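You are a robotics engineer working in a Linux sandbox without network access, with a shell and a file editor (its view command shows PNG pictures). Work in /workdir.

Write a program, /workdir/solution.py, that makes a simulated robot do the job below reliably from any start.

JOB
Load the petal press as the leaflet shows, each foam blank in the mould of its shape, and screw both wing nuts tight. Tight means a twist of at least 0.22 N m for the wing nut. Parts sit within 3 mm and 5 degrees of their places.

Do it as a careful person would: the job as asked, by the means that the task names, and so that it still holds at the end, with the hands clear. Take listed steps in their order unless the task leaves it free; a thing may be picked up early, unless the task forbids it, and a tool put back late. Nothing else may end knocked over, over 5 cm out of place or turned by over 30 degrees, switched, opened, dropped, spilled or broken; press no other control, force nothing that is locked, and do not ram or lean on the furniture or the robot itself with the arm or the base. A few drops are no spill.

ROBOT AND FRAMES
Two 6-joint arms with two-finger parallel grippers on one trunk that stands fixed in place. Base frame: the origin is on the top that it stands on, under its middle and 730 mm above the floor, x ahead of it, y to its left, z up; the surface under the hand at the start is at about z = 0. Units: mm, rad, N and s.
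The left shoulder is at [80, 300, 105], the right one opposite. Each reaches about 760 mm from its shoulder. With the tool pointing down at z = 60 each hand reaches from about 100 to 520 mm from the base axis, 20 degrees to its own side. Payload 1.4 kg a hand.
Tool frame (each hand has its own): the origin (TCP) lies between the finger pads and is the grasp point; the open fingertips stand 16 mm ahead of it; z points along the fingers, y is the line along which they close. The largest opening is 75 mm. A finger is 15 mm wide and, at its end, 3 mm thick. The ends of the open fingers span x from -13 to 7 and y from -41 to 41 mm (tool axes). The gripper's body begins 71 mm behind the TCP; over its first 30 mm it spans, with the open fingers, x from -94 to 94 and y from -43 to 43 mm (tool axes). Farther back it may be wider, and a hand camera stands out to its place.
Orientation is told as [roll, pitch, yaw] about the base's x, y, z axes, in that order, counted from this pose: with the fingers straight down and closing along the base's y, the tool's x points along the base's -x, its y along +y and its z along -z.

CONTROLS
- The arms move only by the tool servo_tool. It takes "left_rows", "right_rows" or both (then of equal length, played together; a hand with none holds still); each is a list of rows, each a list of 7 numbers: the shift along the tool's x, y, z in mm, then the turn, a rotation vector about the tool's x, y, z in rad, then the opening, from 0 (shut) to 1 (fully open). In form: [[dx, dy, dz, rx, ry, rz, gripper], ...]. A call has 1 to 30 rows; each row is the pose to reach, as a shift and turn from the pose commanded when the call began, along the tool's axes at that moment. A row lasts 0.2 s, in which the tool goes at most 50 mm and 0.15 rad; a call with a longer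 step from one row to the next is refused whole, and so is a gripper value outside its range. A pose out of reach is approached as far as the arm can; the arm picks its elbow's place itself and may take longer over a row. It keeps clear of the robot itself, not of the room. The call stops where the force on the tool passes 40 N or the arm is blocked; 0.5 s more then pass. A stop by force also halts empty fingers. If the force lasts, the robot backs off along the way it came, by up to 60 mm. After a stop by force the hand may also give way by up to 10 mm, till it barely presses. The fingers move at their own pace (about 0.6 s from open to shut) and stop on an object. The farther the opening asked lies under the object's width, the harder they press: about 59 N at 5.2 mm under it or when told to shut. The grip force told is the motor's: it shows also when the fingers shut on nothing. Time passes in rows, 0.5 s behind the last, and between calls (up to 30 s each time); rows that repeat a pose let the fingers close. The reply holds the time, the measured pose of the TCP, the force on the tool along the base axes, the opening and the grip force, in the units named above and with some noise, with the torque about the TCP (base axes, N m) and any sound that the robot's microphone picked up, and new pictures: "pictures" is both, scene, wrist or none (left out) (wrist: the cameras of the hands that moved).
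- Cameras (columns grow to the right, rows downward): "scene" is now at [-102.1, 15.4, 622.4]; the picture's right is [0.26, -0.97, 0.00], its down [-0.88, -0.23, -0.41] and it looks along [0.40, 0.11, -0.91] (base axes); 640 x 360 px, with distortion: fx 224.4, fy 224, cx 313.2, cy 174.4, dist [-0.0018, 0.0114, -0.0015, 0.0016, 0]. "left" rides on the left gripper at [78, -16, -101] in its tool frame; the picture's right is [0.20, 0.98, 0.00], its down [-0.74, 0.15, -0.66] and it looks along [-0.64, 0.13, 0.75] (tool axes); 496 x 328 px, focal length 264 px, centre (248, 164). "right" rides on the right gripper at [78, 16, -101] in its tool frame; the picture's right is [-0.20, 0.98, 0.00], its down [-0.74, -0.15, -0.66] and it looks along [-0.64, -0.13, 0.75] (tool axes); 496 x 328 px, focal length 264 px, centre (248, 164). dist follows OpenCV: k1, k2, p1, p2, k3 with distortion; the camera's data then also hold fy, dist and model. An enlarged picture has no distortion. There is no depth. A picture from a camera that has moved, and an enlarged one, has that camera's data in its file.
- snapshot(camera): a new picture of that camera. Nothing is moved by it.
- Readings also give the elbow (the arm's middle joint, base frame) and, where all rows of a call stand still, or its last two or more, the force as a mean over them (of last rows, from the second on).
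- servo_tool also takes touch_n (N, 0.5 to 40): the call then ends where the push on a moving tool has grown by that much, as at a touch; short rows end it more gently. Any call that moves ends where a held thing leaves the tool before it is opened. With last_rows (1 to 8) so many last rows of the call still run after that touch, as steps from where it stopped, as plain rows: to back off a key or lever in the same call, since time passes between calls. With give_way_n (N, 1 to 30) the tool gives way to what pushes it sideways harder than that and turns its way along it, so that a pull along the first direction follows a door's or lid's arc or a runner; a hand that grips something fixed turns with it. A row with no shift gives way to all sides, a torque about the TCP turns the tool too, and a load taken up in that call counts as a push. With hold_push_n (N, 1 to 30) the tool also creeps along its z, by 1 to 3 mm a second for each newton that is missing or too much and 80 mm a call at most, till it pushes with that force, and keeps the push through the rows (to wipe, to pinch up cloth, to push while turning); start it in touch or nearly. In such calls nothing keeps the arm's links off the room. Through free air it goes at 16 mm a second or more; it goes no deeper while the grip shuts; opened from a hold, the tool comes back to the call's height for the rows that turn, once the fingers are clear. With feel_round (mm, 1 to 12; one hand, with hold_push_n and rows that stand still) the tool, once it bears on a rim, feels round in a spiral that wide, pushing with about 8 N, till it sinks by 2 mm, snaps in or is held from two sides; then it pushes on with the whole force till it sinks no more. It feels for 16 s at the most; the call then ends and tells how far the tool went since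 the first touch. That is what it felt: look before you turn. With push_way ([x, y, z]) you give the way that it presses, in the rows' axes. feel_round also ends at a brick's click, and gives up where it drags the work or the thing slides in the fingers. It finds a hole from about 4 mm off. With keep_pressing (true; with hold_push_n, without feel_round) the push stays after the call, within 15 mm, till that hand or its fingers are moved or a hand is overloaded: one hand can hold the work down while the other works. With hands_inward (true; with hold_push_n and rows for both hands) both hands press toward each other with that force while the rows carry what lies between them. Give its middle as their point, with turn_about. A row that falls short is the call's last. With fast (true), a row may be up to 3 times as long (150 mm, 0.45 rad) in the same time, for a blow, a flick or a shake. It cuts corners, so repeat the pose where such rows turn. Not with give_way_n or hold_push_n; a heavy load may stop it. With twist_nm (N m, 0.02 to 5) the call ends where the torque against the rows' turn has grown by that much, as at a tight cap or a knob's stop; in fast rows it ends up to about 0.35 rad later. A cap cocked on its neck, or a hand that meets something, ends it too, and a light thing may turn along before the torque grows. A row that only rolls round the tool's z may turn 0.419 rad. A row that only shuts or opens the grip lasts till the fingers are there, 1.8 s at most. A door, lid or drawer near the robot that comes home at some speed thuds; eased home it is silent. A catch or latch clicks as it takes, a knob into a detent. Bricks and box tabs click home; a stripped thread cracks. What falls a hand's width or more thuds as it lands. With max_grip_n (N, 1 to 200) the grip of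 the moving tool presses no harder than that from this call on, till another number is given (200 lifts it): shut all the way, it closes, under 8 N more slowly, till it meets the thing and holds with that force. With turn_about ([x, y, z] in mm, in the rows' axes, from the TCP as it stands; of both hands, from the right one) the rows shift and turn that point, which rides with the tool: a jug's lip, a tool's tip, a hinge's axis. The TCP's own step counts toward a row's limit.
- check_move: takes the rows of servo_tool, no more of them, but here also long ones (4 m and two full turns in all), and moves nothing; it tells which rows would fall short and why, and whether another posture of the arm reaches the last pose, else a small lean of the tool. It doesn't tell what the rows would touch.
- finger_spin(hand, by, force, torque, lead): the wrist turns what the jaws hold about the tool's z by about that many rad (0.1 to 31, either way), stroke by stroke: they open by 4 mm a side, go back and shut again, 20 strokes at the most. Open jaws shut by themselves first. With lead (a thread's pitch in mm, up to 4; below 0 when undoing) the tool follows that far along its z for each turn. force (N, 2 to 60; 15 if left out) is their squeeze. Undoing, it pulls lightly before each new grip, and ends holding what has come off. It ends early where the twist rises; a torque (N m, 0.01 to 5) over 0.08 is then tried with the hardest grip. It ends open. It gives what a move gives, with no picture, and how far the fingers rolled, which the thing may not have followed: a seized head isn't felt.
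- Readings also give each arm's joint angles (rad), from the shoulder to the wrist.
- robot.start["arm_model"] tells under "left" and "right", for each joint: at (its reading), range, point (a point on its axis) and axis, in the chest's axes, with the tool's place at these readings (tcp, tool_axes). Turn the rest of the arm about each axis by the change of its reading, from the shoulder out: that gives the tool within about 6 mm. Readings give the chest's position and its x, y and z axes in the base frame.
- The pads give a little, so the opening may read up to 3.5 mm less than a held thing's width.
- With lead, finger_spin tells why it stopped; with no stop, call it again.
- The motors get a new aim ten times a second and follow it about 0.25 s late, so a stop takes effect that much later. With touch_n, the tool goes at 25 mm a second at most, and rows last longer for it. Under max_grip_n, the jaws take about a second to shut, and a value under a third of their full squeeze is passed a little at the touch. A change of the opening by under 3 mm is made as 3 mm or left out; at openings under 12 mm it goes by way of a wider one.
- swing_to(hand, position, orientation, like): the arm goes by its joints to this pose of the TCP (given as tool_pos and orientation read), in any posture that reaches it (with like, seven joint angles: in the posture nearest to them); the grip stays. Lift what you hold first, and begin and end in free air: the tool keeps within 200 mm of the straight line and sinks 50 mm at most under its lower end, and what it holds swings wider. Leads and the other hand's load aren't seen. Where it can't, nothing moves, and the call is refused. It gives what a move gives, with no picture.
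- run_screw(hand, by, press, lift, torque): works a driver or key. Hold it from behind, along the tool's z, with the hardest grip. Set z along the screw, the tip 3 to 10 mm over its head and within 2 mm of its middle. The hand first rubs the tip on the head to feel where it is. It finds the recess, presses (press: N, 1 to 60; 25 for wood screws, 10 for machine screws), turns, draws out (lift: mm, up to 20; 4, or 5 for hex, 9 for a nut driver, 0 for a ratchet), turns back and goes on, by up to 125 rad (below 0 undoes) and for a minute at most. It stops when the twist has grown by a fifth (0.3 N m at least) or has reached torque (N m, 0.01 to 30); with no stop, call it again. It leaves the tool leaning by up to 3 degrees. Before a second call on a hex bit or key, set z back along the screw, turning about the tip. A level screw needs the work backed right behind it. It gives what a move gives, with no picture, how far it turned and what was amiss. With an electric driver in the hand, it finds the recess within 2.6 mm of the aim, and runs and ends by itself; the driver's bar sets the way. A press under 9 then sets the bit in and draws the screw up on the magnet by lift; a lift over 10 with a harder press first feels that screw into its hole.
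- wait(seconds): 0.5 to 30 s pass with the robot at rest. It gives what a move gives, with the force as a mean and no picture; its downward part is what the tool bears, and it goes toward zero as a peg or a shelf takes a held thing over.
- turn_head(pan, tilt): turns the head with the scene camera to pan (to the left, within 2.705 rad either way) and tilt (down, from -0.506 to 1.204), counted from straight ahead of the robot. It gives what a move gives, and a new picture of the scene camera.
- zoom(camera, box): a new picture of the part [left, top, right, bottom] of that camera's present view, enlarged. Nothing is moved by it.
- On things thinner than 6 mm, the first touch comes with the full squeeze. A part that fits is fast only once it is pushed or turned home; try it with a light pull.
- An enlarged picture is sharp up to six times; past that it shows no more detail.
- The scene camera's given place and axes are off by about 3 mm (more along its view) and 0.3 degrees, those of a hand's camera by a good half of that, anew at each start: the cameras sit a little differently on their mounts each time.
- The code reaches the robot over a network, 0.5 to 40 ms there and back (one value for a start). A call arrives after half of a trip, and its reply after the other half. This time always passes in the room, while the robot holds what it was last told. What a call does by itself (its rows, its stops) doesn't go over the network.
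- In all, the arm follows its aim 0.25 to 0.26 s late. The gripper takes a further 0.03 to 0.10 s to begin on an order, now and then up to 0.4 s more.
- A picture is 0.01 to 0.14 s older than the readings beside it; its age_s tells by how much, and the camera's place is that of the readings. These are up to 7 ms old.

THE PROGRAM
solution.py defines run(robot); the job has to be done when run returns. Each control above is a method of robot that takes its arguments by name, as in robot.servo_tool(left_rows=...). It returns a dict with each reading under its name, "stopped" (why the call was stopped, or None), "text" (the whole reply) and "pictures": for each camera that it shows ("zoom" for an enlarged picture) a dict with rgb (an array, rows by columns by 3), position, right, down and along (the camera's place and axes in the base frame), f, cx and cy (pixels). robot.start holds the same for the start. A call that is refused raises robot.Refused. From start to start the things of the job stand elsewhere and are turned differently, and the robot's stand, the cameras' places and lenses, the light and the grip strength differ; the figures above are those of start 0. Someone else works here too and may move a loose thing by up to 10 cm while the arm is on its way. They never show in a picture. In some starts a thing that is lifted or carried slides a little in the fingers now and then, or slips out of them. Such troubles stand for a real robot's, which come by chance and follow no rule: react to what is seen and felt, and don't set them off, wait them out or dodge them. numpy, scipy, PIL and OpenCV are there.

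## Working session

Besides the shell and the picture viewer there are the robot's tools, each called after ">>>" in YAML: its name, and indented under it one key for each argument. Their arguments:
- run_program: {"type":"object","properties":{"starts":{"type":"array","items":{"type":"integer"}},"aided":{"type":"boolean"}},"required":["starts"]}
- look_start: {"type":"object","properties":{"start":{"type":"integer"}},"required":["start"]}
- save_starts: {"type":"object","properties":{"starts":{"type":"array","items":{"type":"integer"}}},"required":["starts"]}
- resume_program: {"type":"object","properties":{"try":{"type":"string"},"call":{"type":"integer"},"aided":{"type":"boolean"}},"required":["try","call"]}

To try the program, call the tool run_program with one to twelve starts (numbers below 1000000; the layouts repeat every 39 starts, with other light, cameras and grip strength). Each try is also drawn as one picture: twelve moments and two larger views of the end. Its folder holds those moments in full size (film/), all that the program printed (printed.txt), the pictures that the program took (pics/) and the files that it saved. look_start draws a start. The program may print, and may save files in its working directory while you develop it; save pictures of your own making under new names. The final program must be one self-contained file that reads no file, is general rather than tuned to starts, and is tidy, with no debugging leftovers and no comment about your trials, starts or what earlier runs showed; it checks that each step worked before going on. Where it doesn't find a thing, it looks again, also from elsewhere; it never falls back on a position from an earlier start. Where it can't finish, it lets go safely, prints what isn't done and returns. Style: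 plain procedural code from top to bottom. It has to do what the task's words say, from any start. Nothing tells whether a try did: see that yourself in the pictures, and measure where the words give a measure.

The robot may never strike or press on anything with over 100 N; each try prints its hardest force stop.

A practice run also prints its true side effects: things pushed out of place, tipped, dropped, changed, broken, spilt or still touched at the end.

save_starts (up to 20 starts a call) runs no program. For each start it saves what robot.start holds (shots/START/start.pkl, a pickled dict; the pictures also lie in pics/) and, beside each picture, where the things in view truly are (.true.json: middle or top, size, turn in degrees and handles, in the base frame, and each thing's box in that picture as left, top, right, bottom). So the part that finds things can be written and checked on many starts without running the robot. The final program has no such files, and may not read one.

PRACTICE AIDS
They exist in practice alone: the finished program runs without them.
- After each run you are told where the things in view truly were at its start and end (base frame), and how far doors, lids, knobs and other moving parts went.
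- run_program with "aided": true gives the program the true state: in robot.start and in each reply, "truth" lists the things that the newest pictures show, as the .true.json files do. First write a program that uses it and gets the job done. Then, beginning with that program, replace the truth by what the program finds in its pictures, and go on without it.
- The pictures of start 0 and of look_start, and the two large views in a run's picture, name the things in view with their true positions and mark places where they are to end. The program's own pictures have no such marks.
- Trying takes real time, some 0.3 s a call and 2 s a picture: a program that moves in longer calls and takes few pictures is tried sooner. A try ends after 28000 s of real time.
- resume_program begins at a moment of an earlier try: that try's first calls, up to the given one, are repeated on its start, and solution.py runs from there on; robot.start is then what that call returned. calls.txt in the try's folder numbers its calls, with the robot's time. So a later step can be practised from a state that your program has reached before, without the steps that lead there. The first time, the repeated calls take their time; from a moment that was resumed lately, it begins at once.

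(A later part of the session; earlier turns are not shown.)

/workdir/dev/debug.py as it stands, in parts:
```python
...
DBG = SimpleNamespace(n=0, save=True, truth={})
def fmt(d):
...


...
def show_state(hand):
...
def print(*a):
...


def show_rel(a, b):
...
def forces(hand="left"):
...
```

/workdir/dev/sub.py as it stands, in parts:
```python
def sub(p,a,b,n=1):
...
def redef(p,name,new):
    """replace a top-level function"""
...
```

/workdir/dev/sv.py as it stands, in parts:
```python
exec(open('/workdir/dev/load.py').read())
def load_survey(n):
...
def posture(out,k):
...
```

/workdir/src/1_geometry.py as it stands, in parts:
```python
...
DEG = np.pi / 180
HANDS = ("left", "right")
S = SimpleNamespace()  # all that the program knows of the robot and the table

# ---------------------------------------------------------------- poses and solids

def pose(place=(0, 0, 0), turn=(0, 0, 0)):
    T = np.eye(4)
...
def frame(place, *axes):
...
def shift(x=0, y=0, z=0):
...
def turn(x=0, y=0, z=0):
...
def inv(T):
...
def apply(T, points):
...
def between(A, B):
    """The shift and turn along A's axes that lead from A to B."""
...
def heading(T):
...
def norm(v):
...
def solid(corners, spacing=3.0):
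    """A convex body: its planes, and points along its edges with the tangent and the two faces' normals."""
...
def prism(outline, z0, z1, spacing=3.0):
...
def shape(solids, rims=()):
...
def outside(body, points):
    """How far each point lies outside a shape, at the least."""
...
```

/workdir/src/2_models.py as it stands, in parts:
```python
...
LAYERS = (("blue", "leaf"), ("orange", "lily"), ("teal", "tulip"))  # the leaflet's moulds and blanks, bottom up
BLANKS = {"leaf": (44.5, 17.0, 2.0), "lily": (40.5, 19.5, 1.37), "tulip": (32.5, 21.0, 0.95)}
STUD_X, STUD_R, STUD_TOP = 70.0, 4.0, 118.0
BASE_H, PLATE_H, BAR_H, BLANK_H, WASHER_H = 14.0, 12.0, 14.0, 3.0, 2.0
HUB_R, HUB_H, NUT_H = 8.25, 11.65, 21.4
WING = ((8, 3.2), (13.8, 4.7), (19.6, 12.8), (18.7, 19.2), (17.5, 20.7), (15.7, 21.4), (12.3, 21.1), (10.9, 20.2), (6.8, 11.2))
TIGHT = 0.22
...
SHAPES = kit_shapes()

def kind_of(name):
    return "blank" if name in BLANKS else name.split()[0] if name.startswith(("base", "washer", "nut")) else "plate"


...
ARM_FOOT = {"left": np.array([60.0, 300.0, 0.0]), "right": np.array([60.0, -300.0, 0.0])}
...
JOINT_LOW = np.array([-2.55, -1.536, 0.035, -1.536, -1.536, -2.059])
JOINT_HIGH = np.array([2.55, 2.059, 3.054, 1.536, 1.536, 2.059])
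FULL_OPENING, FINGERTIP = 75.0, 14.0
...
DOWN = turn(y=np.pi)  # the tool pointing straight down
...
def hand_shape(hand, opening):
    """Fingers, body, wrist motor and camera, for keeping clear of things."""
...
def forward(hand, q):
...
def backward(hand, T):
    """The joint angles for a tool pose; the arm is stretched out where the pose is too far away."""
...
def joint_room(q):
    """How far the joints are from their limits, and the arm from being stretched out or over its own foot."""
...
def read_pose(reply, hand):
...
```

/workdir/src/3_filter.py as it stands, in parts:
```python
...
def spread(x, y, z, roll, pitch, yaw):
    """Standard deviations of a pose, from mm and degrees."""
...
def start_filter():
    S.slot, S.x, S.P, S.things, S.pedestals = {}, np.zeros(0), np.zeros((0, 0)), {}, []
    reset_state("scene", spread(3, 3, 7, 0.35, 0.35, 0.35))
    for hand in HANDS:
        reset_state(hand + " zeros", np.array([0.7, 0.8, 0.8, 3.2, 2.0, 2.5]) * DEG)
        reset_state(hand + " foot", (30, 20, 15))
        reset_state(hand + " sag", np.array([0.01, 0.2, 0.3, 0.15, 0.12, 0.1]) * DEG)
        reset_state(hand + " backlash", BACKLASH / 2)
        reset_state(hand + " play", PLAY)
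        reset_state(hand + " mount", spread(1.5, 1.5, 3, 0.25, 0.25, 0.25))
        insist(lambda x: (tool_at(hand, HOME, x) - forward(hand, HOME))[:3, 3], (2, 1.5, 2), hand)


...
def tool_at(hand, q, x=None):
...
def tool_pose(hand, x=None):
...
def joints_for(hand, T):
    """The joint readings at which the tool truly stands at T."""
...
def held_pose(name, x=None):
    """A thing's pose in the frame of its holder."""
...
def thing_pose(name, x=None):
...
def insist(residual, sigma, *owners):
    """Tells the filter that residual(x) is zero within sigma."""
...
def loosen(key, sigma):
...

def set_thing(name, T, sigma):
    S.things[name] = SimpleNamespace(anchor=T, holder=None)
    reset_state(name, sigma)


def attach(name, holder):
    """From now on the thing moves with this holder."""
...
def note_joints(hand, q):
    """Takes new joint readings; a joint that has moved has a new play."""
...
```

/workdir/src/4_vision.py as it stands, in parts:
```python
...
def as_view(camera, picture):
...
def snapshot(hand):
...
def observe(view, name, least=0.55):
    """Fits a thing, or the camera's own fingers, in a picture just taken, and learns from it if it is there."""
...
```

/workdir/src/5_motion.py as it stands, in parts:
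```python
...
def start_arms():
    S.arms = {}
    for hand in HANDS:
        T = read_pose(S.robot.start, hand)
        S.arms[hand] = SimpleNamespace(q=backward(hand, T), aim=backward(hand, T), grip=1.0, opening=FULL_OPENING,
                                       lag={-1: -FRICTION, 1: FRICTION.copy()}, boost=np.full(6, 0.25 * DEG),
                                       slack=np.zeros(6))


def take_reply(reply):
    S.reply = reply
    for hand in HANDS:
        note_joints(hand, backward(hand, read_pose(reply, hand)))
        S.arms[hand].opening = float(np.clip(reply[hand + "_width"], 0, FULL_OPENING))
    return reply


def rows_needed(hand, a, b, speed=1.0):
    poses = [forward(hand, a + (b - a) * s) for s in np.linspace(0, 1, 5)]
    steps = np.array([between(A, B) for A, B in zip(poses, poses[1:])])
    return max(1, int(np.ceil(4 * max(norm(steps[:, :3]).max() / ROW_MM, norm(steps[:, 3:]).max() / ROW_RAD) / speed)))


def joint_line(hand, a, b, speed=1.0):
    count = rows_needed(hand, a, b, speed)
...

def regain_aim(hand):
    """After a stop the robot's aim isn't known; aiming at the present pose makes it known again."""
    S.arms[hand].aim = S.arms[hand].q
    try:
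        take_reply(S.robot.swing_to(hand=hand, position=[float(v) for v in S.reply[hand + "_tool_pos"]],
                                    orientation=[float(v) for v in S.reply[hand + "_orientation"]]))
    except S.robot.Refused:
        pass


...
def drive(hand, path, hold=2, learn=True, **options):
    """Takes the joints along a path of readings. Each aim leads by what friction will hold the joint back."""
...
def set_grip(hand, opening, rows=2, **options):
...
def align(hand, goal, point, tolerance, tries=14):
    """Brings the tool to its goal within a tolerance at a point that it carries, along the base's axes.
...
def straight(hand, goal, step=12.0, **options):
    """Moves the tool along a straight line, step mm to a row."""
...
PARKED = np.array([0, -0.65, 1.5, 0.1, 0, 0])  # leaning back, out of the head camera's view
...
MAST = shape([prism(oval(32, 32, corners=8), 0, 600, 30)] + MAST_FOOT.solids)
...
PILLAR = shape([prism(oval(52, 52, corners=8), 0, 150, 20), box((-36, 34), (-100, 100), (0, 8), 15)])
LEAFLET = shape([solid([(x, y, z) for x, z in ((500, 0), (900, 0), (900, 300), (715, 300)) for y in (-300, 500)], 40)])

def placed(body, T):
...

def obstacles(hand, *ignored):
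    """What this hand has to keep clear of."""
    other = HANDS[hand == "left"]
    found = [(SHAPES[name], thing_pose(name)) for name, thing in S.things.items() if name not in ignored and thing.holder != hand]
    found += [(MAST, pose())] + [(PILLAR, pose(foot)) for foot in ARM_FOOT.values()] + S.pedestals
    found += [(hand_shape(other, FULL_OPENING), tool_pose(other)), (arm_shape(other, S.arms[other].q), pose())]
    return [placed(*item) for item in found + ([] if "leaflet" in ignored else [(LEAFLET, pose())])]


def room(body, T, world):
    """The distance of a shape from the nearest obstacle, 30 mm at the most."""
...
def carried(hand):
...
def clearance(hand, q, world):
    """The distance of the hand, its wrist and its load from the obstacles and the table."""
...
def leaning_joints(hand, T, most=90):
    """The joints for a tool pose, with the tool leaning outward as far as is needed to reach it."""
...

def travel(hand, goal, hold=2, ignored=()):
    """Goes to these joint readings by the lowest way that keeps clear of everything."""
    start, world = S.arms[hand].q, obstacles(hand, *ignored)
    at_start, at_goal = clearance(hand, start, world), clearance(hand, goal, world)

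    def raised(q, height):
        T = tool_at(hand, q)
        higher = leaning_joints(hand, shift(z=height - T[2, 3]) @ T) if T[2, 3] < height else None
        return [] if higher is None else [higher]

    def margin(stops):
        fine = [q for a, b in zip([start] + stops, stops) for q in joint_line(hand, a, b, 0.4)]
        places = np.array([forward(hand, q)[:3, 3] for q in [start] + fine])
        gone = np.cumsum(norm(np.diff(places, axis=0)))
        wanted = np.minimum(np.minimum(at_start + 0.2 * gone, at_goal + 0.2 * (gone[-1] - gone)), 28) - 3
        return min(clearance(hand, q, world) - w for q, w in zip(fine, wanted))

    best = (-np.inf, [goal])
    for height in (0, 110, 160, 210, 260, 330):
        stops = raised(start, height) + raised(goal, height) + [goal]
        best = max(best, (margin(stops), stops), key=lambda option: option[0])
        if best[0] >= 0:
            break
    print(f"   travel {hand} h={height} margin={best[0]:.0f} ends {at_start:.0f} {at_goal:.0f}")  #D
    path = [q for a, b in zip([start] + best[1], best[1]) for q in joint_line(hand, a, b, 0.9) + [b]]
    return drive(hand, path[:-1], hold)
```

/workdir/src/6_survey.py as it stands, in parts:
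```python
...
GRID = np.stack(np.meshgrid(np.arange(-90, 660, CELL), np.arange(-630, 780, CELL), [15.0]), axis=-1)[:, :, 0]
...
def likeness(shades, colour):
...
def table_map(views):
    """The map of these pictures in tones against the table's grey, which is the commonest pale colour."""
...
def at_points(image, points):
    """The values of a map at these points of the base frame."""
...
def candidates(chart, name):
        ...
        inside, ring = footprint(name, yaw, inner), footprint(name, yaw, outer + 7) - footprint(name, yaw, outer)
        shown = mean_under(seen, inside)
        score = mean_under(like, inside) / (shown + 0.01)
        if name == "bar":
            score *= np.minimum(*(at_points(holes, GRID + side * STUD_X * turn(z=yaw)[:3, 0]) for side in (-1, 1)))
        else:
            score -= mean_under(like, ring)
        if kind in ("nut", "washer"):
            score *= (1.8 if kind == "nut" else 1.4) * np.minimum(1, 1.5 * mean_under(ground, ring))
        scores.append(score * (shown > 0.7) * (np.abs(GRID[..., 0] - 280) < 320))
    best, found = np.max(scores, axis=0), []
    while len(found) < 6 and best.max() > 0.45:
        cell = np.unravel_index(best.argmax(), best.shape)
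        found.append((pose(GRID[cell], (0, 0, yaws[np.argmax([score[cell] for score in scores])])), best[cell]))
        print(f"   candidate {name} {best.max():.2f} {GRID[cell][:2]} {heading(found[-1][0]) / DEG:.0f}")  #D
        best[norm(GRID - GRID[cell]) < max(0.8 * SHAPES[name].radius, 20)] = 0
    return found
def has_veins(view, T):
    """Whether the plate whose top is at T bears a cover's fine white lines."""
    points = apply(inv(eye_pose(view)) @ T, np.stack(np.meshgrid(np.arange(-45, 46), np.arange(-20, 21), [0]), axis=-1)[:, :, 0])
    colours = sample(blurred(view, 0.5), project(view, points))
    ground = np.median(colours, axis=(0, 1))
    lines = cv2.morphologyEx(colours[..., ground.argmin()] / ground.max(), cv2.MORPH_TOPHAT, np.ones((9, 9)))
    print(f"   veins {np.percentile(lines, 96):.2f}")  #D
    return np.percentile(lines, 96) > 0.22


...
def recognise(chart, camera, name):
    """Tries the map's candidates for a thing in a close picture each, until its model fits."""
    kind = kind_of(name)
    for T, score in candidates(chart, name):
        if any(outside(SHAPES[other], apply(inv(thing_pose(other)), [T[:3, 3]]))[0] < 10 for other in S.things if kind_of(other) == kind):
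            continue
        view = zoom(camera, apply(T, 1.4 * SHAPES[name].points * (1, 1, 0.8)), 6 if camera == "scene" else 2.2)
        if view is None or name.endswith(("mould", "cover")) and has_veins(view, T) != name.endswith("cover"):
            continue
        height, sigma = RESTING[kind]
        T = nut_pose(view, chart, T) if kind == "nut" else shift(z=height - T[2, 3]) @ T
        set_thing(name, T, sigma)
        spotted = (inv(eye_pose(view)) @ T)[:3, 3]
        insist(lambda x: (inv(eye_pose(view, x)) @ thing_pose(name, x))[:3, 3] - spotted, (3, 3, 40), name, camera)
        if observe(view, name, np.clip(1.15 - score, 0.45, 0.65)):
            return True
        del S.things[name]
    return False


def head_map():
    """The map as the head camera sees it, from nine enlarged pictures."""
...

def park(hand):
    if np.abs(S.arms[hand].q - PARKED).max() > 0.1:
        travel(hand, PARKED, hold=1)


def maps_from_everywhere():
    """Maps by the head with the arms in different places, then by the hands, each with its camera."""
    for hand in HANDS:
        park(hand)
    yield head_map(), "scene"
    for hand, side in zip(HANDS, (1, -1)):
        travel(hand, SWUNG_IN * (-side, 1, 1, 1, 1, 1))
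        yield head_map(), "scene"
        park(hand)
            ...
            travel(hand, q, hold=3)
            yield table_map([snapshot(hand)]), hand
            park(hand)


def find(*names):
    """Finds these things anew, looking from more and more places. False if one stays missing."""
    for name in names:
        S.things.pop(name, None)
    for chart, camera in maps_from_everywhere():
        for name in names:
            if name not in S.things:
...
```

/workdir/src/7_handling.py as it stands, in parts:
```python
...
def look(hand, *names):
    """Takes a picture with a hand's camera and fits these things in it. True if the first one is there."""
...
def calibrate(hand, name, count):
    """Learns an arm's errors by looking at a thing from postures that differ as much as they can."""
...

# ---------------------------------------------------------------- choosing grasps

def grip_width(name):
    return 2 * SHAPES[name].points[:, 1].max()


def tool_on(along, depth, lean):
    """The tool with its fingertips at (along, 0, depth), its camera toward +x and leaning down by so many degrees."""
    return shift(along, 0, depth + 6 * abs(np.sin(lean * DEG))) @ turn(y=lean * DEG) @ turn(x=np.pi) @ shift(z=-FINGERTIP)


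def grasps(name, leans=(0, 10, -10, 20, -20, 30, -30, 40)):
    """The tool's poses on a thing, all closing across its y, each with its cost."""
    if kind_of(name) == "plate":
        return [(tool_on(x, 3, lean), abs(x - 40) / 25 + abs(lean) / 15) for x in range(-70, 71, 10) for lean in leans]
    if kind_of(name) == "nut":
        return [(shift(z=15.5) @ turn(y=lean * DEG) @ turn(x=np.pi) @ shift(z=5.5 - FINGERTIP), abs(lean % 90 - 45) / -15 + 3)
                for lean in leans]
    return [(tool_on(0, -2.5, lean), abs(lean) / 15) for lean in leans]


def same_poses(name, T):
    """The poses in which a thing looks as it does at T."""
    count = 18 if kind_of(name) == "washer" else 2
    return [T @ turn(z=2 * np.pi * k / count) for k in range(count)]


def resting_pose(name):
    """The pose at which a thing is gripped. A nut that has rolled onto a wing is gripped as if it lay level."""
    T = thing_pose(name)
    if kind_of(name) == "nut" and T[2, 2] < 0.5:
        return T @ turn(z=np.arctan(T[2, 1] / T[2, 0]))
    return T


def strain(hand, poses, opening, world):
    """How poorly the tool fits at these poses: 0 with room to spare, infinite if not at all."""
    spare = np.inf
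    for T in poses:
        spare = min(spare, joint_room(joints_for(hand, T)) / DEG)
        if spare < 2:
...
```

```bash
cd /workdir && python3 - <<'EOF'
import sys,re; sys.path.insert(0,'/workdir/dev')
from sub import *
sub('src/6_survey.py','(1.8 if kind == "nut" else 1.4)','(2.3 if kind == "nut" else 1.4)')
sub('src/6_survey.py','lines, 96) > 0.22','lines, 96) > 0.24')
sub('src/6_survey.py','''def park(hand):
    if np.abs(S.arms[hand].q - PARKED).max() > 0.1:
        travel(hand, PARKED, hold=1)


''','')
sub('src/6_survey.py','''            yield table_map([snapshot(hand)]), hand
            park(hand)
''','''            yield table_map([snapshot(hand)]), hand
''')
sub('src/6_survey.py','''        yield head_map(), "scene"
        park(hand)
''','''        yield head_map(), "scene"
''')
open('/workdir/src/6_survey.py','a').write('''

def note_surroundings(chart):
    """Takes from a map where the leaflet leans, and where the table (0) and the boards (their height) are bare."""
    wood, table = (likeness(chart.shades, colour) > 0.25 for colour in ("wood", "table"))
    slope = norm(np.stack(np.gradient(chart.shades[..., 2]), axis=-1))
    printed = np.float32(np.minimum(slope / 0.06, 1) * (norm(chart.shades[..., :2]) < 0.25) * chart.seen)
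    strip = cv2.blur(printed, (20, 210))
    score = (np.roll(strip, -10, axis=1) - np.roll(strip, 10, axis=1)) * (np.abs(GRID[..., 0] - 535) < 75)
    S.fixtures.append((LEAFLET, pose(GRID[np.unravel_index(score.argmax(), score.shape)] * (1, 1, 0))))
    print("   leaflet", S.fixtures[-1][1][:3, 3])  #D
    S.ground = np.where(chart.seen & (wood | table), wood * BOARD_H, np.nan)
    for name in S.things:
        near = outside(SHAPES[name], apply(inv(thing_pose(name)), GRID.reshape(-1, 3))) < 6
        S.ground[near.reshape(S.ground.shape)] = np.nan
        if kind_of(name) in ("blank", "washer"):
            insist(lambda x: thing_pose(name, x)[2:3, 3] - PEDESTAL_H, (0.5,), name)
            outline = 0.6 * SHAPES[name].solids[0].corners[:, :2]
            S.pedestals[name] = (shape([prism(outline, -PEDESTAL_H, 0, 6)]), thing_pose(name))
''')
sub('src/2_models.py','HUB_R, HUB_H, NUT_H = 8.25, 11.65, 21.4','BOARD_H, PEDESTAL_H = 6.0, 14.0\nHUB_R, HUB_H, PITCH, THREAD_TOP = 8.25, 11.65, 1.25, 109.3  # a nut slides on freely down to THREAD_TOP')
sub('src/3_filter.py','S.slot, S.x, S.P, S.things, S.pedestals = {}, np.zeros(0), np.zeros((0, 0)), {}, []','S.slot, S.x, S.P, S.things = {}, np.zeros(0), np.zeros((0, 0)), {}')
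sub('src/3_filter.py','''def set_thing(name, T, sigma):
    S.things[name] = SimpleNamespace(anchor=T, holder=None)''','''def set_thing(name, T, sigma, holder=None):
    S.things[name] = SimpleNamespace(anchor=T, holder=holder)''')
sub('src/5_motion.py','''LEAFLET = shape([solid([(x, y, z) for x, z in ((500, 0), (900, 0), (900, 300), (715, 300)) for y in (-300, 500)], 40)])''',
'''LEAFLET = shape([solid([(x, y, z) for x, z in ((-5, 0), (260, 0), (260, 275), (190, 275)) for y in (-225, 225)], 15)])''')
redef('src/5_motion.py','obstacles','''
def obstacles(hand, ignored=None):
    """What this hand has to keep clear of; the other one is parked."""
    found = [(SHAPES[name], thing_pose(name)) for name, thing in S.things.items() if name != ignored and thing.holder != hand]
    found += [pedestal for name, pedestal in S.pedestals.items() if name != ignored]
    return [placed(*item) for item in found + S.fixtures]
''')
sub('src/5_motion.py','''    S.arms = {}
''','''    S.arms, S.pedestals = {}, {}
    S.fixtures = [(MAST, pose())] + [(PILLAR, pose(foot)) for foot in ARM_FOOT.values()]
''')
sub('src/5_motion.py','''def travel(hand, goal, hold=2, ignored=()):
    """Goes to these joint readings by the lowest way that keeps clear of everything."""
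    start, world = S.arms[hand].q, obstacles(hand, *ignored)
''','''def park(hand):
    if np.abs(S.arms[hand].q - PARKED).max() > 0.1:
        travel(hand, PARKED, hold=1)


def travel(hand, goal, hold=2):
    """Goes to these joint readings by the lowest way that keeps clear of everything."""
    if goal is not PARKED:
        park(HANDS[hand == "left"])
    start, world = S.arms[hand].q, obstacles(hand)
''')
sub('src/5_motion.py','''def take_reply(reply):
    S.reply = reply
    for hand in HANDS:
        note_joints(hand, backward(hand, read_pose(reply, hand)))
        S.arms[hand].opening = float(np.clip(reply[hand + "_width"], 0, FULL_OPENING))
    return reply
''','''def take_reply(reply):
    S.reply = reply
    for hand in HANDS:
        note_joints(hand, backward(hand, read_pose(reply, hand)))
        S.arms[hand].opening = float(np.clip(reply[hand + "_width"], 0, FULL_OPENING))
    return reply


def check_load(hand):
    """A thing that has left the fingers is forgotten, to be looked for anew."""
    name = carried(hand)
    if name and S.arms[hand].opening < 0.55 * grip_width(name):
        del S.things[name]
        raise Setback(f"the {name} has slipped out of the fingers")
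''')
sub('src/5_motion.py','''            regain_aim(hand)
            return False
    return True
''','''            regain_aim(hand)
        check_load(hand)
        if reply["stopped"]:
            return False
    return True
''')
sub('src/5_motion.py','''    return drive(hand, path[:-1], hold)
''','''    if not drive(hand, path[:-1], hold):
        raise Setback(f"the {hand} arm was stopped on its way")
''')
sub('src/1_geometry.py','''

# ---------------------------------------------------------------- poses and solids''','''

class Setback(Exception):
    """A step has gone wrong and has to be begun again."""


# ---------------------------------------------------------------- poses and solids''')
sub('src/2_models.py','''def kind_of(name):''','''def grip_width(name):
    return 2 * SHAPES[name].points[:, 1].max()


def kind_of(name):''')
s=open('/workdir/src/7_handling.py').read()
s=s[:s.index('# ---------------------------------------------------------------- choosing grasps')]
s+='''# ---------------------------------------------------------------- choosing grasps

def tool_on(along, depth, lean):
    """The tool with its fingertips at (along, 0, depth), its camera toward +x and leaning down by so many degrees."""
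    return shift(along, 0, depth + 6 * abs(np.sin(lean * DEG))) @ turn(y=lean * DEG) @ turn(x=np.pi) @ shift(z=-FINGERTIP)


@lru_cache(maxsize=None)
def grasps(kind):
    """The tool's poses on a thing, all closing across its y, each with its cost."""
    if kind == "plate":
        return [(tool_on(x, 3, lean), abs(x - 40) / 25 + abs(lean) / 15)
                for x, lean in product(range(-70, 71, 10), (0, 12, -12, 24, -24, 35))]
    if kind == "nut":  # by the tips of its wings; the lean is counted from its axis
        return [(shift(z=15.5) @ turn(y=lean * DEG) @ turn(x=np.pi) @ shift(z=5.5 - FINGERTIP), abs(abs(lean) % 90 - 45) / 45)
                for lean in (0, 20, -20, 54, 58, 62, 66, -60, -64, -68, 75, -75, 90, -90, 105, -105)]
    return [(tool_on(0, -2.5 - 6 * abs(np.sin(lean * DEG)) * (kind == "washer"), lean), abs(lean) / 10)
            for lean in (0, 8, -8, 16, -16, 22, -22, 28, 35)]


def same_poses(name, T):
    """The poses in which a thing looks as it does at T."""
    count = 12 if kind_of(name) == "washer" else 2
    return [T @ turn(z=2 * np.pi * k / count) for k in range(count)]


def resting_pose(name):
    """The pose at which a thing is gripped. A nut that has rolled onto a wing is gripped as if it lay level."""
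    T = thing_pose(name)
    if kind_of(name) == "nut" and abs(T[2, 2]) < 0.5:
        return T @ turn(z=np.arctan(T[2, 1] / T[2, 0]))
    return T


def open_width(name):
    return round(min(grip_width(name) + 14, FULL_OPENING))


def strain(hand, poses, opening, world):
    """How poorly the tool fits at these poses: 0 with room to spare, infinite if not at all."""
    spare, clear, body = np.inf, np.inf, hand_shape(hand, opening)
    for T in poses:
        spare = min(spare, joint_room(joints_for(hand, T)) / DEG)
        clear = min(clear, (apply(T, body.points)[:, 2] + np.where(body.points[:, 2] > -50, 12, -BOARD_H)).min())
        if spare < 1.5 or clear < 3:
            return np.inf
    clear = min(clear, *(room(body, T, world) for T in poses))
    return np.inf if clear < 2.5 else 10 * np.exp(-(spare - 1.5) / 2.5) + 10 * np.exp(-(clear - 2.5) / 2.5)


def easiest(hand, name, T, grasp, rises, world):
    """The least strain of a grasp on a thing at T and at these heights above, and the same pose that gives it."""
    return min(((strain(hand, [shift(z=rise) @ same @ grasp for rise in rises], open_width(name), world), same)
                for same in same_poses(name, T)), key=lambda option: option[0])


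def ways_at(name, poses, rises):
    """The hands and grasps that can hold a thing at one of these poses, cheapest first."""
    found = []
    for hand in HANDS:
        world = obstacles(hand, name)
        for grasp, cost in grasps(kind_of(name)):
            effort, same = min((easiest(hand, name, T, grasp, rises, world) for T in poses), key=lambda option: option[0])
            found.append(SimpleNamespace(hand=hand, grasp=grasp, pose=same, cost=cost + effort))
    return sorted([way for way in found if np.isfinite(way.cost)], key=lambda way: way.cost)


def best_way(name, T, ways, world):
    """Of these ways, the cheapest one that can also hold the thing at T: its whole cost, the way and the same pose."""
    best = (np.inf, None, None)
    for way in ways:
        if way.cost < best[0]:
            effort, same = easiest(way.hand, name, T, way.grasp, (0, 20), world)
            best = min(best, (way.cost + effort, way, same), key=lambda option: option[0])
    return best


def free_places(name, world):
    """Poses at which a thing can be laid down between the arms, each with its price, cheapest first."""
    rest = shift(z=HUB_R) @ turn(y=np.pi / 2) if kind_of(name) == "nut" else pose()
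    spread_out = apply(rest, SHAPES[name].points[::3]) * (1.1, 1.25, 0)
    found, random = [], np.random.default_rng(0)
    for x, y, yaw in random.uniform((60, -220, 0), (340, 260, 2 * np.pi), (900, 3)):
        T = pose((x, y, 0), (0, 0, yaw))
        heights = at_points(S.ground, apply(T, spread_out)[None])
        if np.isnan(heights).mean() > 0.15:
            continue
        uneven = np.nanmax(heights) - np.nanmin(heights) > 1
        T = shift(z=np.nanmax(heights)) @ T @ rest
        clear = room(SHAPES[name], T, world)
        if clear > 10 and (kind_of(name) == "plate" or not uneven):
            found.append((T, 3 * uneven + 10 * np.isnan(heights).mean() + (30 - clear) / 8))
    return sorted(found, key=lambda place: place[1])


def best_relay(name, ways, world):
    """Where to lay a thing down so that one of these ways can take it: the whole cost, the way there and the pose."""
    takes, best = ways_at(name, [resting_pose(name)], (0, 20)), (np.inf, None, None)
    for count, (T, price) in enumerate(free_places(name, world) if takes else ()):
        if best[0] < takes[0].cost + ways[0].cost + 1.5 + count / 15:
            break
        onward = best_way(name, T, ways[:30], world)[0]
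        if price + onward + takes[0].cost < best[0]:
            cost, way, same = best_way(name, T, takes[:30], world)
            best = min(best, (price + onward + cost, way, same), key=lambda option: option[0])
    return best


# ---------------------------------------------------------------- taking and putting

GRIP_FORCE = {"plate": 200, "blank": 4, "washer": 15, "nut": 30}
ROUGHLY = spread(1.5, 1.5, 1.2, 2, 2, 2)


def turn_anchor(name, D):
    """Renames a thing's axes by a turn D that leaves its shape the same."""
    F = np.eye(len(S.x))
    F[np.ix_(S.slot[name], S.slot[name])] = block_diag(D[:3, :3].T, D[:3, :3].T)
    S.things[name].anchor = S.things[name].anchor @ D
    S.x, S.P = F @ S.x, F @ S.P @ F.T


def approach(hand, T, height, back=0):
    """Goes above a tool pose, or as near to that as the arm gets, drawn back to have the spot well in view."""
    world = obstacles(hand)
    for rise, away in product((height, 0.6 * height, 0.3 * height), (back, 0)):
        q = leaning_joints(hand, shift(z=rise) @ T @ shift(x=away), 25)
        if q is not None and clearance(hand, q, world) > 8:
            return travel(hand, q)
    return travel(hand, np.clip(joints_for(hand, shift(z=0.5 * height) @ T), JOINT_LOW, JOINT_HIGH))


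def rise(hand, height, step=15):
    q = leaning_joints(hand, shift(z=height) @ tool_pose(hand), 20)
    straight(hand, shift(z=height) @ tool_pose(hand) if q is None else tool_at(hand, q), step)


def sight(hand, name):
    """Measures a thing where it lies. If it isn't there, it is forgotten, unless this picture shows where it is."""
    if not look(hand, name):
        del S.things[name]
        recognise(table_map([snapshot(hand)]), hand, name)
        raise Setback(f"the {name} isn't where it was")


def look_at_load(hand, name):
    """Measures how a thing sits in the fingers, where it may have slid."""
    for doubt in (spread(0.4, 0.1, 0.4, 0.3, 0.7, 0.3), spread(8, 1, 4, 2, 12, 4)):
        loosen(name, doubt)
        if look(hand, name):
            return True
    return False


def take(hand, name, grasp):
    """Measures a thing where it lies, grips it and lifts it."""
    arm, world, T = S.arms[hand], obstacles(hand, name), resting_pose(name)
    turn_anchor(name, inv(T) @ easiest(hand, name, T, grasp, (0, 20), world)[1])
    arm.grip = open_width(name) / FULL_OPENING
    approach(hand, resting_pose(name) @ grasp, 70, 25)
    sight(hand, name)
    if np.isinf(strain(hand, [resting_pose(name) @ grasp], open_width(name), obstacles(hand, name))):
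        raise Setback(f"the {name} needs another grasp")
    straight(hand, shift(z=24) @ resting_pose(name) @ grasp, 25)
    sight(hand, name)
    straight(hand, resting_pose(name) @ grasp, 9)
    align(hand, resting_pose(name) @ grasp, (0, 0, FINGERTIP), ROUGHLY, 6)
    set_grip(hand, 0, 3, max_grip_n=GRIP_FORCE[kind_of(name)])
    print(f"   gripped {name}: {arm.opening:.1f} of {grip_width(name):.1f}, {S.reply[hand + '_gripper_force']} N")  #D
    if not 0.8 * grip_width(name) - 2 < arm.opening < grip_width(name) + 4:
        loosen(name, spread(5, 5, 2, 3, 3, 8))
        raise Setback(f"the fingers have missed the {name}")
    attach(name, hand)
    loosen(name, spread(1, 3, 1, 2, 2, 3) + spread(0, 0, 0, 0, 0, 15) * (kind_of(name) == "nut"))
    insist(lambda x: held_pose(name, x)[1, [3, 0, 2]], (0.4, 1 * DEG, 1.5 * DEG), name)
    rise(hand, 25, 8)
    look_at_load(hand, name)
    print("   held", fmt(between(inv(grasp), held_pose(name))))  #D


def release(hand, name, sigma, holder=None):
    """Opens the fingers; the thing may shift by sigma as it comes to rest."""
    attach(name, holder)
    set_grip(hand, open_width(name), 3, max_grip_n=200)
    loosen(name, sigma)


def put_down(hand, name, T):
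    approach(hand, T @ inv(held_pose(name)), 35)
    look_at_load(hand, name)
    straight(hand, shift(z=4) @ T @ inv(held_pose(name)), 10)
    straight(hand, shift(z=-2) @ T @ inv(held_pose(name)), 3, learn=False)
    release(hand, name, spread(2, 2, 2, 4, 2, 3) * (3 if kind_of(name) == "nut" else 1))
    rise(hand, 45)
    sight(hand, name)


def fetch(name, ways):
    """Takes a thing up in one of these ways, if need be after laying it down elsewhere."""
    for _ in range(3):
        world = obstacles("left", name)
        cost, way, _ = best_way(name, resting_pose(name), ways, world)
        detour, first, place = best_relay(name, ways, world) if cost > 9 + ways[0].cost else (np.inf, None, None)
        print(f"   plan {name}: {len(ways)} ways from {ways[0].cost:.1f}, direct {cost:.1f}, relay {detour:.1f}")  #D
        if cost < detour + 5:
            print("   way", way.hand, fmt(between(turn(x=np.pi), way.grasp)))  #D
            take(way.hand, name, way.grasp)
            return way
        if first is None:
            break
        print("   relay", first.hand, fmt(between(turn(x=np.pi), first.grasp)), place[:3, 3], heading(place) / DEG)  #D
        take(first.hand, name, first.grasp)
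        put_down(first.hand, name, place)
    raise Setback(f"the {name} is out of reach")


'''
open('/workdir/src/7_handling.py','w').write(s)
EOF
cat > src/8_job.py <<'EOF'
# ---------------------------------------------------------------- loading the press

def sink(hand, depth):
    """Lowers the tool by the shoulder alone, so that the other joints keep their places."""
    q = S.arms[hand].q
    rate = (forward(hand, q + (0, 1e-4, 0, 0, 0, 0)) - forward(hand, q))[2, 3] / 1e-4
    return drive(hand, [q - np.array([0, depth / rate, 0, 0, 0, 0]) * k / 3 for k in (1, 2, 3)], learn=False)


def sinking_drift(hand, point, depth):
    """How far a point of the tool moves sideways while the shoulder lowers it."""
    here, there = (apply(forward(hand, S.arms[hand].q + (0, d, 0, 0, 0, 0)), point) for d in (0, 1e-4))
    return (there - here) * (1, 1, 0) * depth / (here - there)[2]


def in_press(name):
    """A thing's pose in the frame of the press's base."""
    return inv(thing_pose("base")) @ thing_pose(name)


def look_at_press(hand, name, *others):
    """Measures the held thing and the press in one picture."""
    loosen(name, spread(0.3, 0.1, 0.3, 0.2, 0.5, 0.2))
    view = snapshot(hand)
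    seen = [observe(view, each) for each in (name, "base", *others)]
    if not seen[0] and not look_at_load(hand, name):
        raise Setback(f"the {name} doesn't show in the fingers")
    return any(seen[1:])


def hold_over(hand, name, target, seat, gap, reach):
    """Brings a held thing gap mm over its seat on the target, so that sinking will bring it there.
    reach is how far from the thing's middle its fit matters."""
    tolerance = spread(0.5, 0.5, 2, 1.5, 1.5, min(0.5 / reach / DEG, 8))
    for _ in range(4):
        point = held_pose(name)[:3, 3]
        goal = pose((0, 0, gap) - sinking_drift(hand, point, gap)) @ thing_pose(target) @ seat @ inv(held_pose(name))
        align(hand, goal, point, tolerance)
        look_at_press(hand, name, *{target} - {"base"})
        off = between(thing_pose(target) @ seat, thing_pose(name))
        off[:3] += (thing_pose(target) @ seat)[:3, :3].T @ sinking_drift(hand, point, off[2])
        print("   off", fmt(off))  #D
        if norm(off[:2]) + reach * abs(off[5]) < 0.85:
            break


def bring_to_press(hand, name, seat):
    """Carries a thing to a little above the studs, over its seat."""
    top = shift(z=STUD_TOP - seat[2, 3]) @ seat
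    approach(hand, shift(z=4) @ thing_pose("base") @ top @ inv(held_pose(name)), 18)
    if not look_at_press(hand, name):
        loosen("base", spread(35, 35, 0, 0, 0, 10))
        if not look(hand, "base"):
            raise Setback("the press isn't where it was")
    return top


def slide_on(hand, name, seat):
    """Threads a held thing on the studs and lowers it to its seat, given in the base's frame."""
    top, plate = bring_to_press(hand, name, seat), kind_of(name) == "plate"
    for attempt in range(5):
        straight(hand, shift(z=5) @ thing_pose("base") @ top @ inv(held_pose(name)))
        hold_over(hand, name, "base", top, 5, STUD_X if plate else 1)
        sink(hand, in_press(name)[2, 3] - STUD_TOP + (10 if plate else 8))
        loosen(name, spread(1, 0.2, 1, 0.5, 3, 0.3))
        loosen("base", spread(0.3, 0.3, 0, 0, 0, 0.2))
        look_at_press(hand, name)
        show_rel(name, "base")  #D
        if apply(in_press(name), np.array([(-STUD_X, 0, 0), (STUD_X, 0, 0)]) * plate)[:, 2].max() < STUD_TOP - 3:
            break
    else:
        raise Setback(f"the {name} won't go on the studs")
    level = shift(z=(in_press(name) @ inv(seat))[2, 3])
    above = thing_pose(name) @ inv(tool_pose(hand) @ held_pose(name)) @ tool_pose(hand)
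    goal = thing_pose("base") @ seat @ inv(held_pose(name))
    if level[2, 3] > 12:
        straight(hand, shift(z=6) @ goal, 10, learn=False)
    straight(hand, shift(z=-1.5) @ goal, 4, learn=False)
    show_rel(name, "base")  #D
    release(hand, name, spread(0.5, 0.5, 1, 1, 1, 0.5), "base")
    set_thing(name, seat, spread(0.7, 0.7, 3, 1, 1, 0.5 if plate else 10), "base")
    loosen("base", spread(2, 2, 0, 0, 0, 1))
    rise(hand, max(STUD_TOP + 10 - seat[2, 3], 30))
    view = snapshot(hand)
    observe(view, "base")
    seen = observe(view, name)
    show_rel(name, "base")  #D
    return seen


def lay_in(hand, name, mould, seat):
    """Lays a held blank in the mould's hollow; seat is its pose on the top of the mould, in the base's frame."""
    bring_to_press(hand, name, seat)
    over = turn(z=np.pi * (np.cos(heading(inv(in_press(mould)) @ seat)) < 0)) @ shift(z=PLATE_H)
    straight(hand, shift(z=25) @ thing_pose(mould) @ over @ inv(held_pose(name)), 15)
    look_at_press(hand, name, mould)
    straight(hand, shift(z=6) @ thing_pose(mould) @ over @ inv(held_pose(name)), 8)
    hold_over(hand, name, mould, over @ shift(z=2), 4, 0.6 * BLANKS[name][0])
    sink(hand, 5)
    look_at_press(hand, name, mould)
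    show_rel(name, mould)  #D
    release(hand, name, spread(1, 1, 3, 2, 2, 2), mould if False else "base")
    S.things[name].anchor = shift(z=-4) @ S.things[name].anchor
    rise(hand, 30)
    view = snapshot(hand)
    observe(view, mould)
    seen = observe(view, name)
    show_rel(name, mould)  #D
    rise(hand, max(STUD_TOP - 20 - seat[2, 3], 10))
    return seen


def load(name, seat, mould=None):
    """Fetches a thing and puts it in the press."""
    base, kind = thing_pose("base"), kind_of(name)
    seats = [base @ seat @ turn(z=yaw * DEG) for yaw in range(0, 180, 15 if kind == "nut" else 180)]
    low = 6 if kind in ("blank", "washer") else 0
    ways = ways_at(name, seats, (low, (STUD_TOP - seat[2, 3]) / 2, STUD_TOP + 8 - seat[2, 3]))
    if not ways:
        raise Setback(f"no grasp can put the {name} in the press")
    way = fetch(name, ways)
    seat = inv(base) @ way.pose
    return lay_in(way.hand, name, mould, seat) if mould else slide_on(way.hand, name, seat)


# ---------------------------------------------------------------- screwing a nut down

FORK_GAP, FORK_PLAY, FORK_LIFT = 23, 40 * DEG, 22  # the fingers stand on both sides of the hub and push the wings


def fork_pose(hand, name, lean, roll, lift=0):
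    centre = apply(thing_pose(name), (0, 0, 12 + lift))
    outward = np.arctan2(*(centre - ARM_FOOT[hand])[1::-1])
    return pose(centre, (0, 0, outward)) @ turn(y=-lean) @ DOWN @ turn(z=roll) @ shift(4, 0, 6 - FINGERTIP)


def plan_strokes(name):
    """The hand, its lean and the rolls between which it can best turn a nut."""
    options = []
    for hand, lean, middle in product(HANDS, np.arange(-10, 36, 5) * DEG, (0, -5 * DEG, 5 * DEG)):
        rolls = middle + np.linspace(-104, 104, 9) * DEG
        poses = [fork_pose(hand, name, lean, roll, lift) for roll in rolls for lift in (-7, FORK_LIFT)]
        options.append((strain(hand, poses, FORK_GAP, obstacles(hand, name)[:0]) + abs(lean) / (5 * DEG), hand, lean, rolls[0], rolls[-1]))
    best = min(options)
    print("   strokes", best)  #D
    if np.isinf(best[0]):
        raise Setback(f"the {name} is out of reach")
    return best[1:]


def fork_roll(hand, name, lean, x_axis):
    """The roll at which the fork's x lies along a direction."""
    ahead = fork_pose(hand, name, lean, 0)[:2, :2]
    return np.arctan2(*np.linalg.solve(ahead, x_axis[:2])[::-1])


def press_home(hand, name, lean, last):
    """Turns on in small steps and measures the twist. True once it is well above what counts as tight."""
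    first = fork_roll(hand, name, lean, tool_pose(hand)[:3, 0])
    for roll in np.arange(first + 3 * DEG, min(first + 35 * DEG, last + 6 * DEG), 1.5 * DEG):
        if not drive(hand, [joints_for(hand, fork_pose(hand, name, lean, roll))], hold=3, learn=False):
            return False
        print(f"   twist {roll / DEG:.0f} {forces(hand)}")  #D
        if S.reply[hand + "_wrist_torque"][2] > 2.1 * TIGHT and S.reply[hand + "_gripper_force"] > 5:
            return True
    return False


def screw(name):
    """Runs a nut down in half turns, lifting the fork over its wings to go back, and makes it tight."""
    hand, lean, first, last = plan_strokes(name)
    S.arms[hand].grip = FORK_GAP / FULL_OPENING

    def sweep(start, end, lift, step, **options):
        rolls = np.linspace(start, end, 2 + int(abs(end - start) / step))
        return drive(hand, [joints_for(hand, fork_pose(hand, name, lean, roll, lift)) for roll in rolls], 1, **options)

    for stroke in range(24):
        wings = (fork_roll(hand, name, lean, thing_pose(name)[:3, 1]) - first + 30 * DEG) % np.pi + first - 30 * DEG
        start = max(wings, first)
        if stroke == 0:
            travel(hand, joints_for(hand, fork_pose(hand, name, lean, start, FORK_LIFT)))
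            look(hand, name, "base")
        else:
            sweep(fork_roll(hand, name, lean, tool_pose(hand)[:3, 0]), start, FORK_LIFT, 0.135)
        straight(hand, fork_pose(hand, name, lean, start), 8, learn=False)
        tight = not sweep(start, last, 0, 0.09, twist_nm=0.2) and press_home(hand, name, lean, last)
        end = fork_roll(hand, name, lean, tool_pose(hand)[:3, 0])
        sweep(end, end - 20 * DEG, 0, 0.12)
        straight(hand, fork_pose(hand, name, lean, end - 20 * DEG, FORK_LIFT), 12, learn=False)
        turned = max(end - FORK_PLAY - wings, 0)
        S.things[name].anchor = S.things[name].anchor @ shift(z=-PITCH * turned / (2 * np.pi)) @ turn(z=-turned)
        S.x[S.slot[name]] = np.r_[turn(z=turned)[:3, :3] @ S.x[S.slot[name]][:3], turn(z=turned)[:3, :3] @ S.x[S.slot[name]][3:]]
        loosen(name, spread(0.2, 0.2, 0.3, 0.3, 0.3, 10))
        loosen("base", spread(0.3, 0.3, 0, 0, 0, 0.2))
        if not look(hand, name, "base"):
            loosen(name, spread(1, 1, 2, 0, 0, 45))
            look(hand, name)
        print(f"   stroke {stroke} wings {wings / DEG:.0f} end {end / DEG:.0f} z {in_press(name)[2, 3]:.1f} tight {tight}")  #D
        if tight:
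            return True
    return False


EOF
cat > src/9_run.py <<'EOF'
# ---------------------------------------------------------------- the job

def begin(robot):
    """Finds the kit and learns the errors of both arms."""
    S.robot, S.reply = robot, robot.start
    start_arms()
    start_filter()
    S.lenses = {hand: as_view(hand, robot.start["pictures"][hand]) for hand in HANDS}
    S.lenses["scene"] = as_view("scene", take_reply(robot.turn_head(pan=0.15, tilt=1.05))["pictures"]["scene"])
    charts = maps_from_everywhere()
    first = next(charts)[0]
    for name in SHAPES:
        recognise(first, "scene", name)
    note_surroundings(first)
    for hand in HANDS:
        calibrate(hand, "base", 4)
    find(*(name for name in SHAPES if name not in S.things))


def steps():
    """The leaflet's steps: each thing with its seat in the base's frame and, for a blank, its mould."""
    level = BASE_H
    for colour, blank in LAYERS:
        yield colour + " mould", shift(z=level), None
        yield blank, shift(z=level + PLATE_H), colour + " mould"
        yield colour + " cover", shift(z=level + PLATE_H), None
        level += 2 * PLATE_H
    yield "bar", shift(z=level), None
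    far = max((-STUD_X, STUD_X), key=lambda x: norm(apply(thing_pose("base"), (x, 0, 0)) - ARM_FOOT["left"]))
    for kind, height in (("washer", level + BAR_H), ("nut", THREAD_TOP)):
        yield kind + " 1", shift(far, 0, height), None
        yield kind + " 2", shift(-far, 0, height), None


def run(robot):
    begin(robot)
    for name, seat, mould in steps():
        checkpoint(name.replace(" ", "_"))  #D
        print("STEP", name)  #D
        load(name, seat, mould)
        if kind_of(name) == "nut":
            screw(name)
    for hand in HANDS:
        park(hand)
EOF
python3 - <<'EOF'
import sys,re; sys.path.insert(0,'/workdir/dev')
from sub import *
sub('src/6_survey.py','''        S.things.pop(name, None)
    for chart, camera in maps_from_everywhere():
''','''        S.things.pop(name, None)
    for chart, camera in maps_from_everywhere() if names else ():
''')
sub('src/6_survey.py','''            return True
    return False


def note_surroundings''','''            return True
    return not names


def note_surroundings''')
sub('src/8_job.py','''    level = shift(z=(in_press(name) @ inv(seat))[2, 3])
    above = thing_pose(name) @ inv(tool_pose(hand) @ held_pose(name)) @ tool_pose(hand)
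''','')
sub('src/8_job.py','if level[2, 3] > 12:','if in_press(name)[2, 3] > seat[2, 3] + 12:')
sub('src/8_job.py','mould if False else "base"','"base"')
sub('src/8_job.py','obstacles(hand, name)[:0]','[]')
EOF
cat > dev/r0.py <<'EOF'


def checkpoint(tag):
    state = {k: v for k, v in vars(S).items() if k not in ("robot",)}
    state["reply"] = {k: v for k, v in S.reply.items() if k != "pictures"}
    pickle.dump((state, vars(DBG)), open(f"{tag}.pkl", "wb"))
    print("CHECKPOINT", tag, "time", S.reply["time_s"], "call", getattr(S.robot, "count", 0))


class Counter:
    def __init__(self, robot, count=0):
        self._r, self.count, self.Refused, self.start = robot, count, robot.Refused, robot.start
    def __getattr__(self, name):
        f = getattr(self._r, name)
        def call(**k):
            self.count += 1
            r = f(**k)
            for line in r["text"].split("\n"):
                if "sound" in line or "heard" in line: print("   SOUND", line)
            if name == "snapshot":
                for t in r.get("truth") or []:
                    key = (t["name"], tuple(t["centre"]), t["yaw"], t["tilt"])
                    if key not in DBG.truth and DBG.truth.get("on"): print("   TRUTH", *key)
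                    DBG.truth[key] = 1
            return r
        return call


real_run, real_begin = run, begin


def begin(robot):
    real_begin(robot)
    DBG.truth["on"] = 1
    for hand in HANDS: show_state(hand)


def run(robot):
    try:
        real_run(Counter(robot))
    except Setback as e:
        print("! SETBACK", e)
EOF
./build.sh dev/r0.py; cat > /tmp/t3.py <<'EOF'
exec(open('/workdir/dev/sv.py').read())
for n in (0,1,2,3,4,6,8,12,15,16,17,18):
    out=load_survey(n); S.fixtures=[]; S.pedestals={}; chart=table_map(posture(out,0)); note_surroundings(chart)
    print(n,[t['centre'] for t in DBG.all_truth if t['name']=='leaflet'][:1])
EOF
python3 /tmp/t3.py | paste - -
```

```text
1754 solution.py
   leaflet [514.  86.   0.]	0 [[643.0, 95.0, 133.0]]
   leaflet [524.  -2.   0.]	1 [[648.0, 3.0, 133.0]]
   leaflet [524. 234.   0.]	2 [[643.0, 245.0, 133.0]]
   leaflet [526. 254.   0.]	3 [[644.0, 266.0, 133.0]]
   leaflet [528. 192.   0.]	4 [[643.0, 195.0, 133.0]]
   leaflet [534. 148.   0.]	6 [[646.0, 162.0, 133.0]]
   leaflet [476. 136.   0.]	8 [[593.0, 145.0, 133.0]]
   leaflet [520. 230.   0.]	12 []
   leaflet [524. 188.   0.]	15 [[643.0, 195.0, 133.0]]
   leaflet [524. 188.   0.]	16 [[643.0, 195.0, 133.0]]
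   leaflet [516. 142.   0.]	17 [[643.0, 145.0, 133.0]]
   leaflet [524. 188.   0.]	18 [[643.0, 195.0, 133.0]]
```

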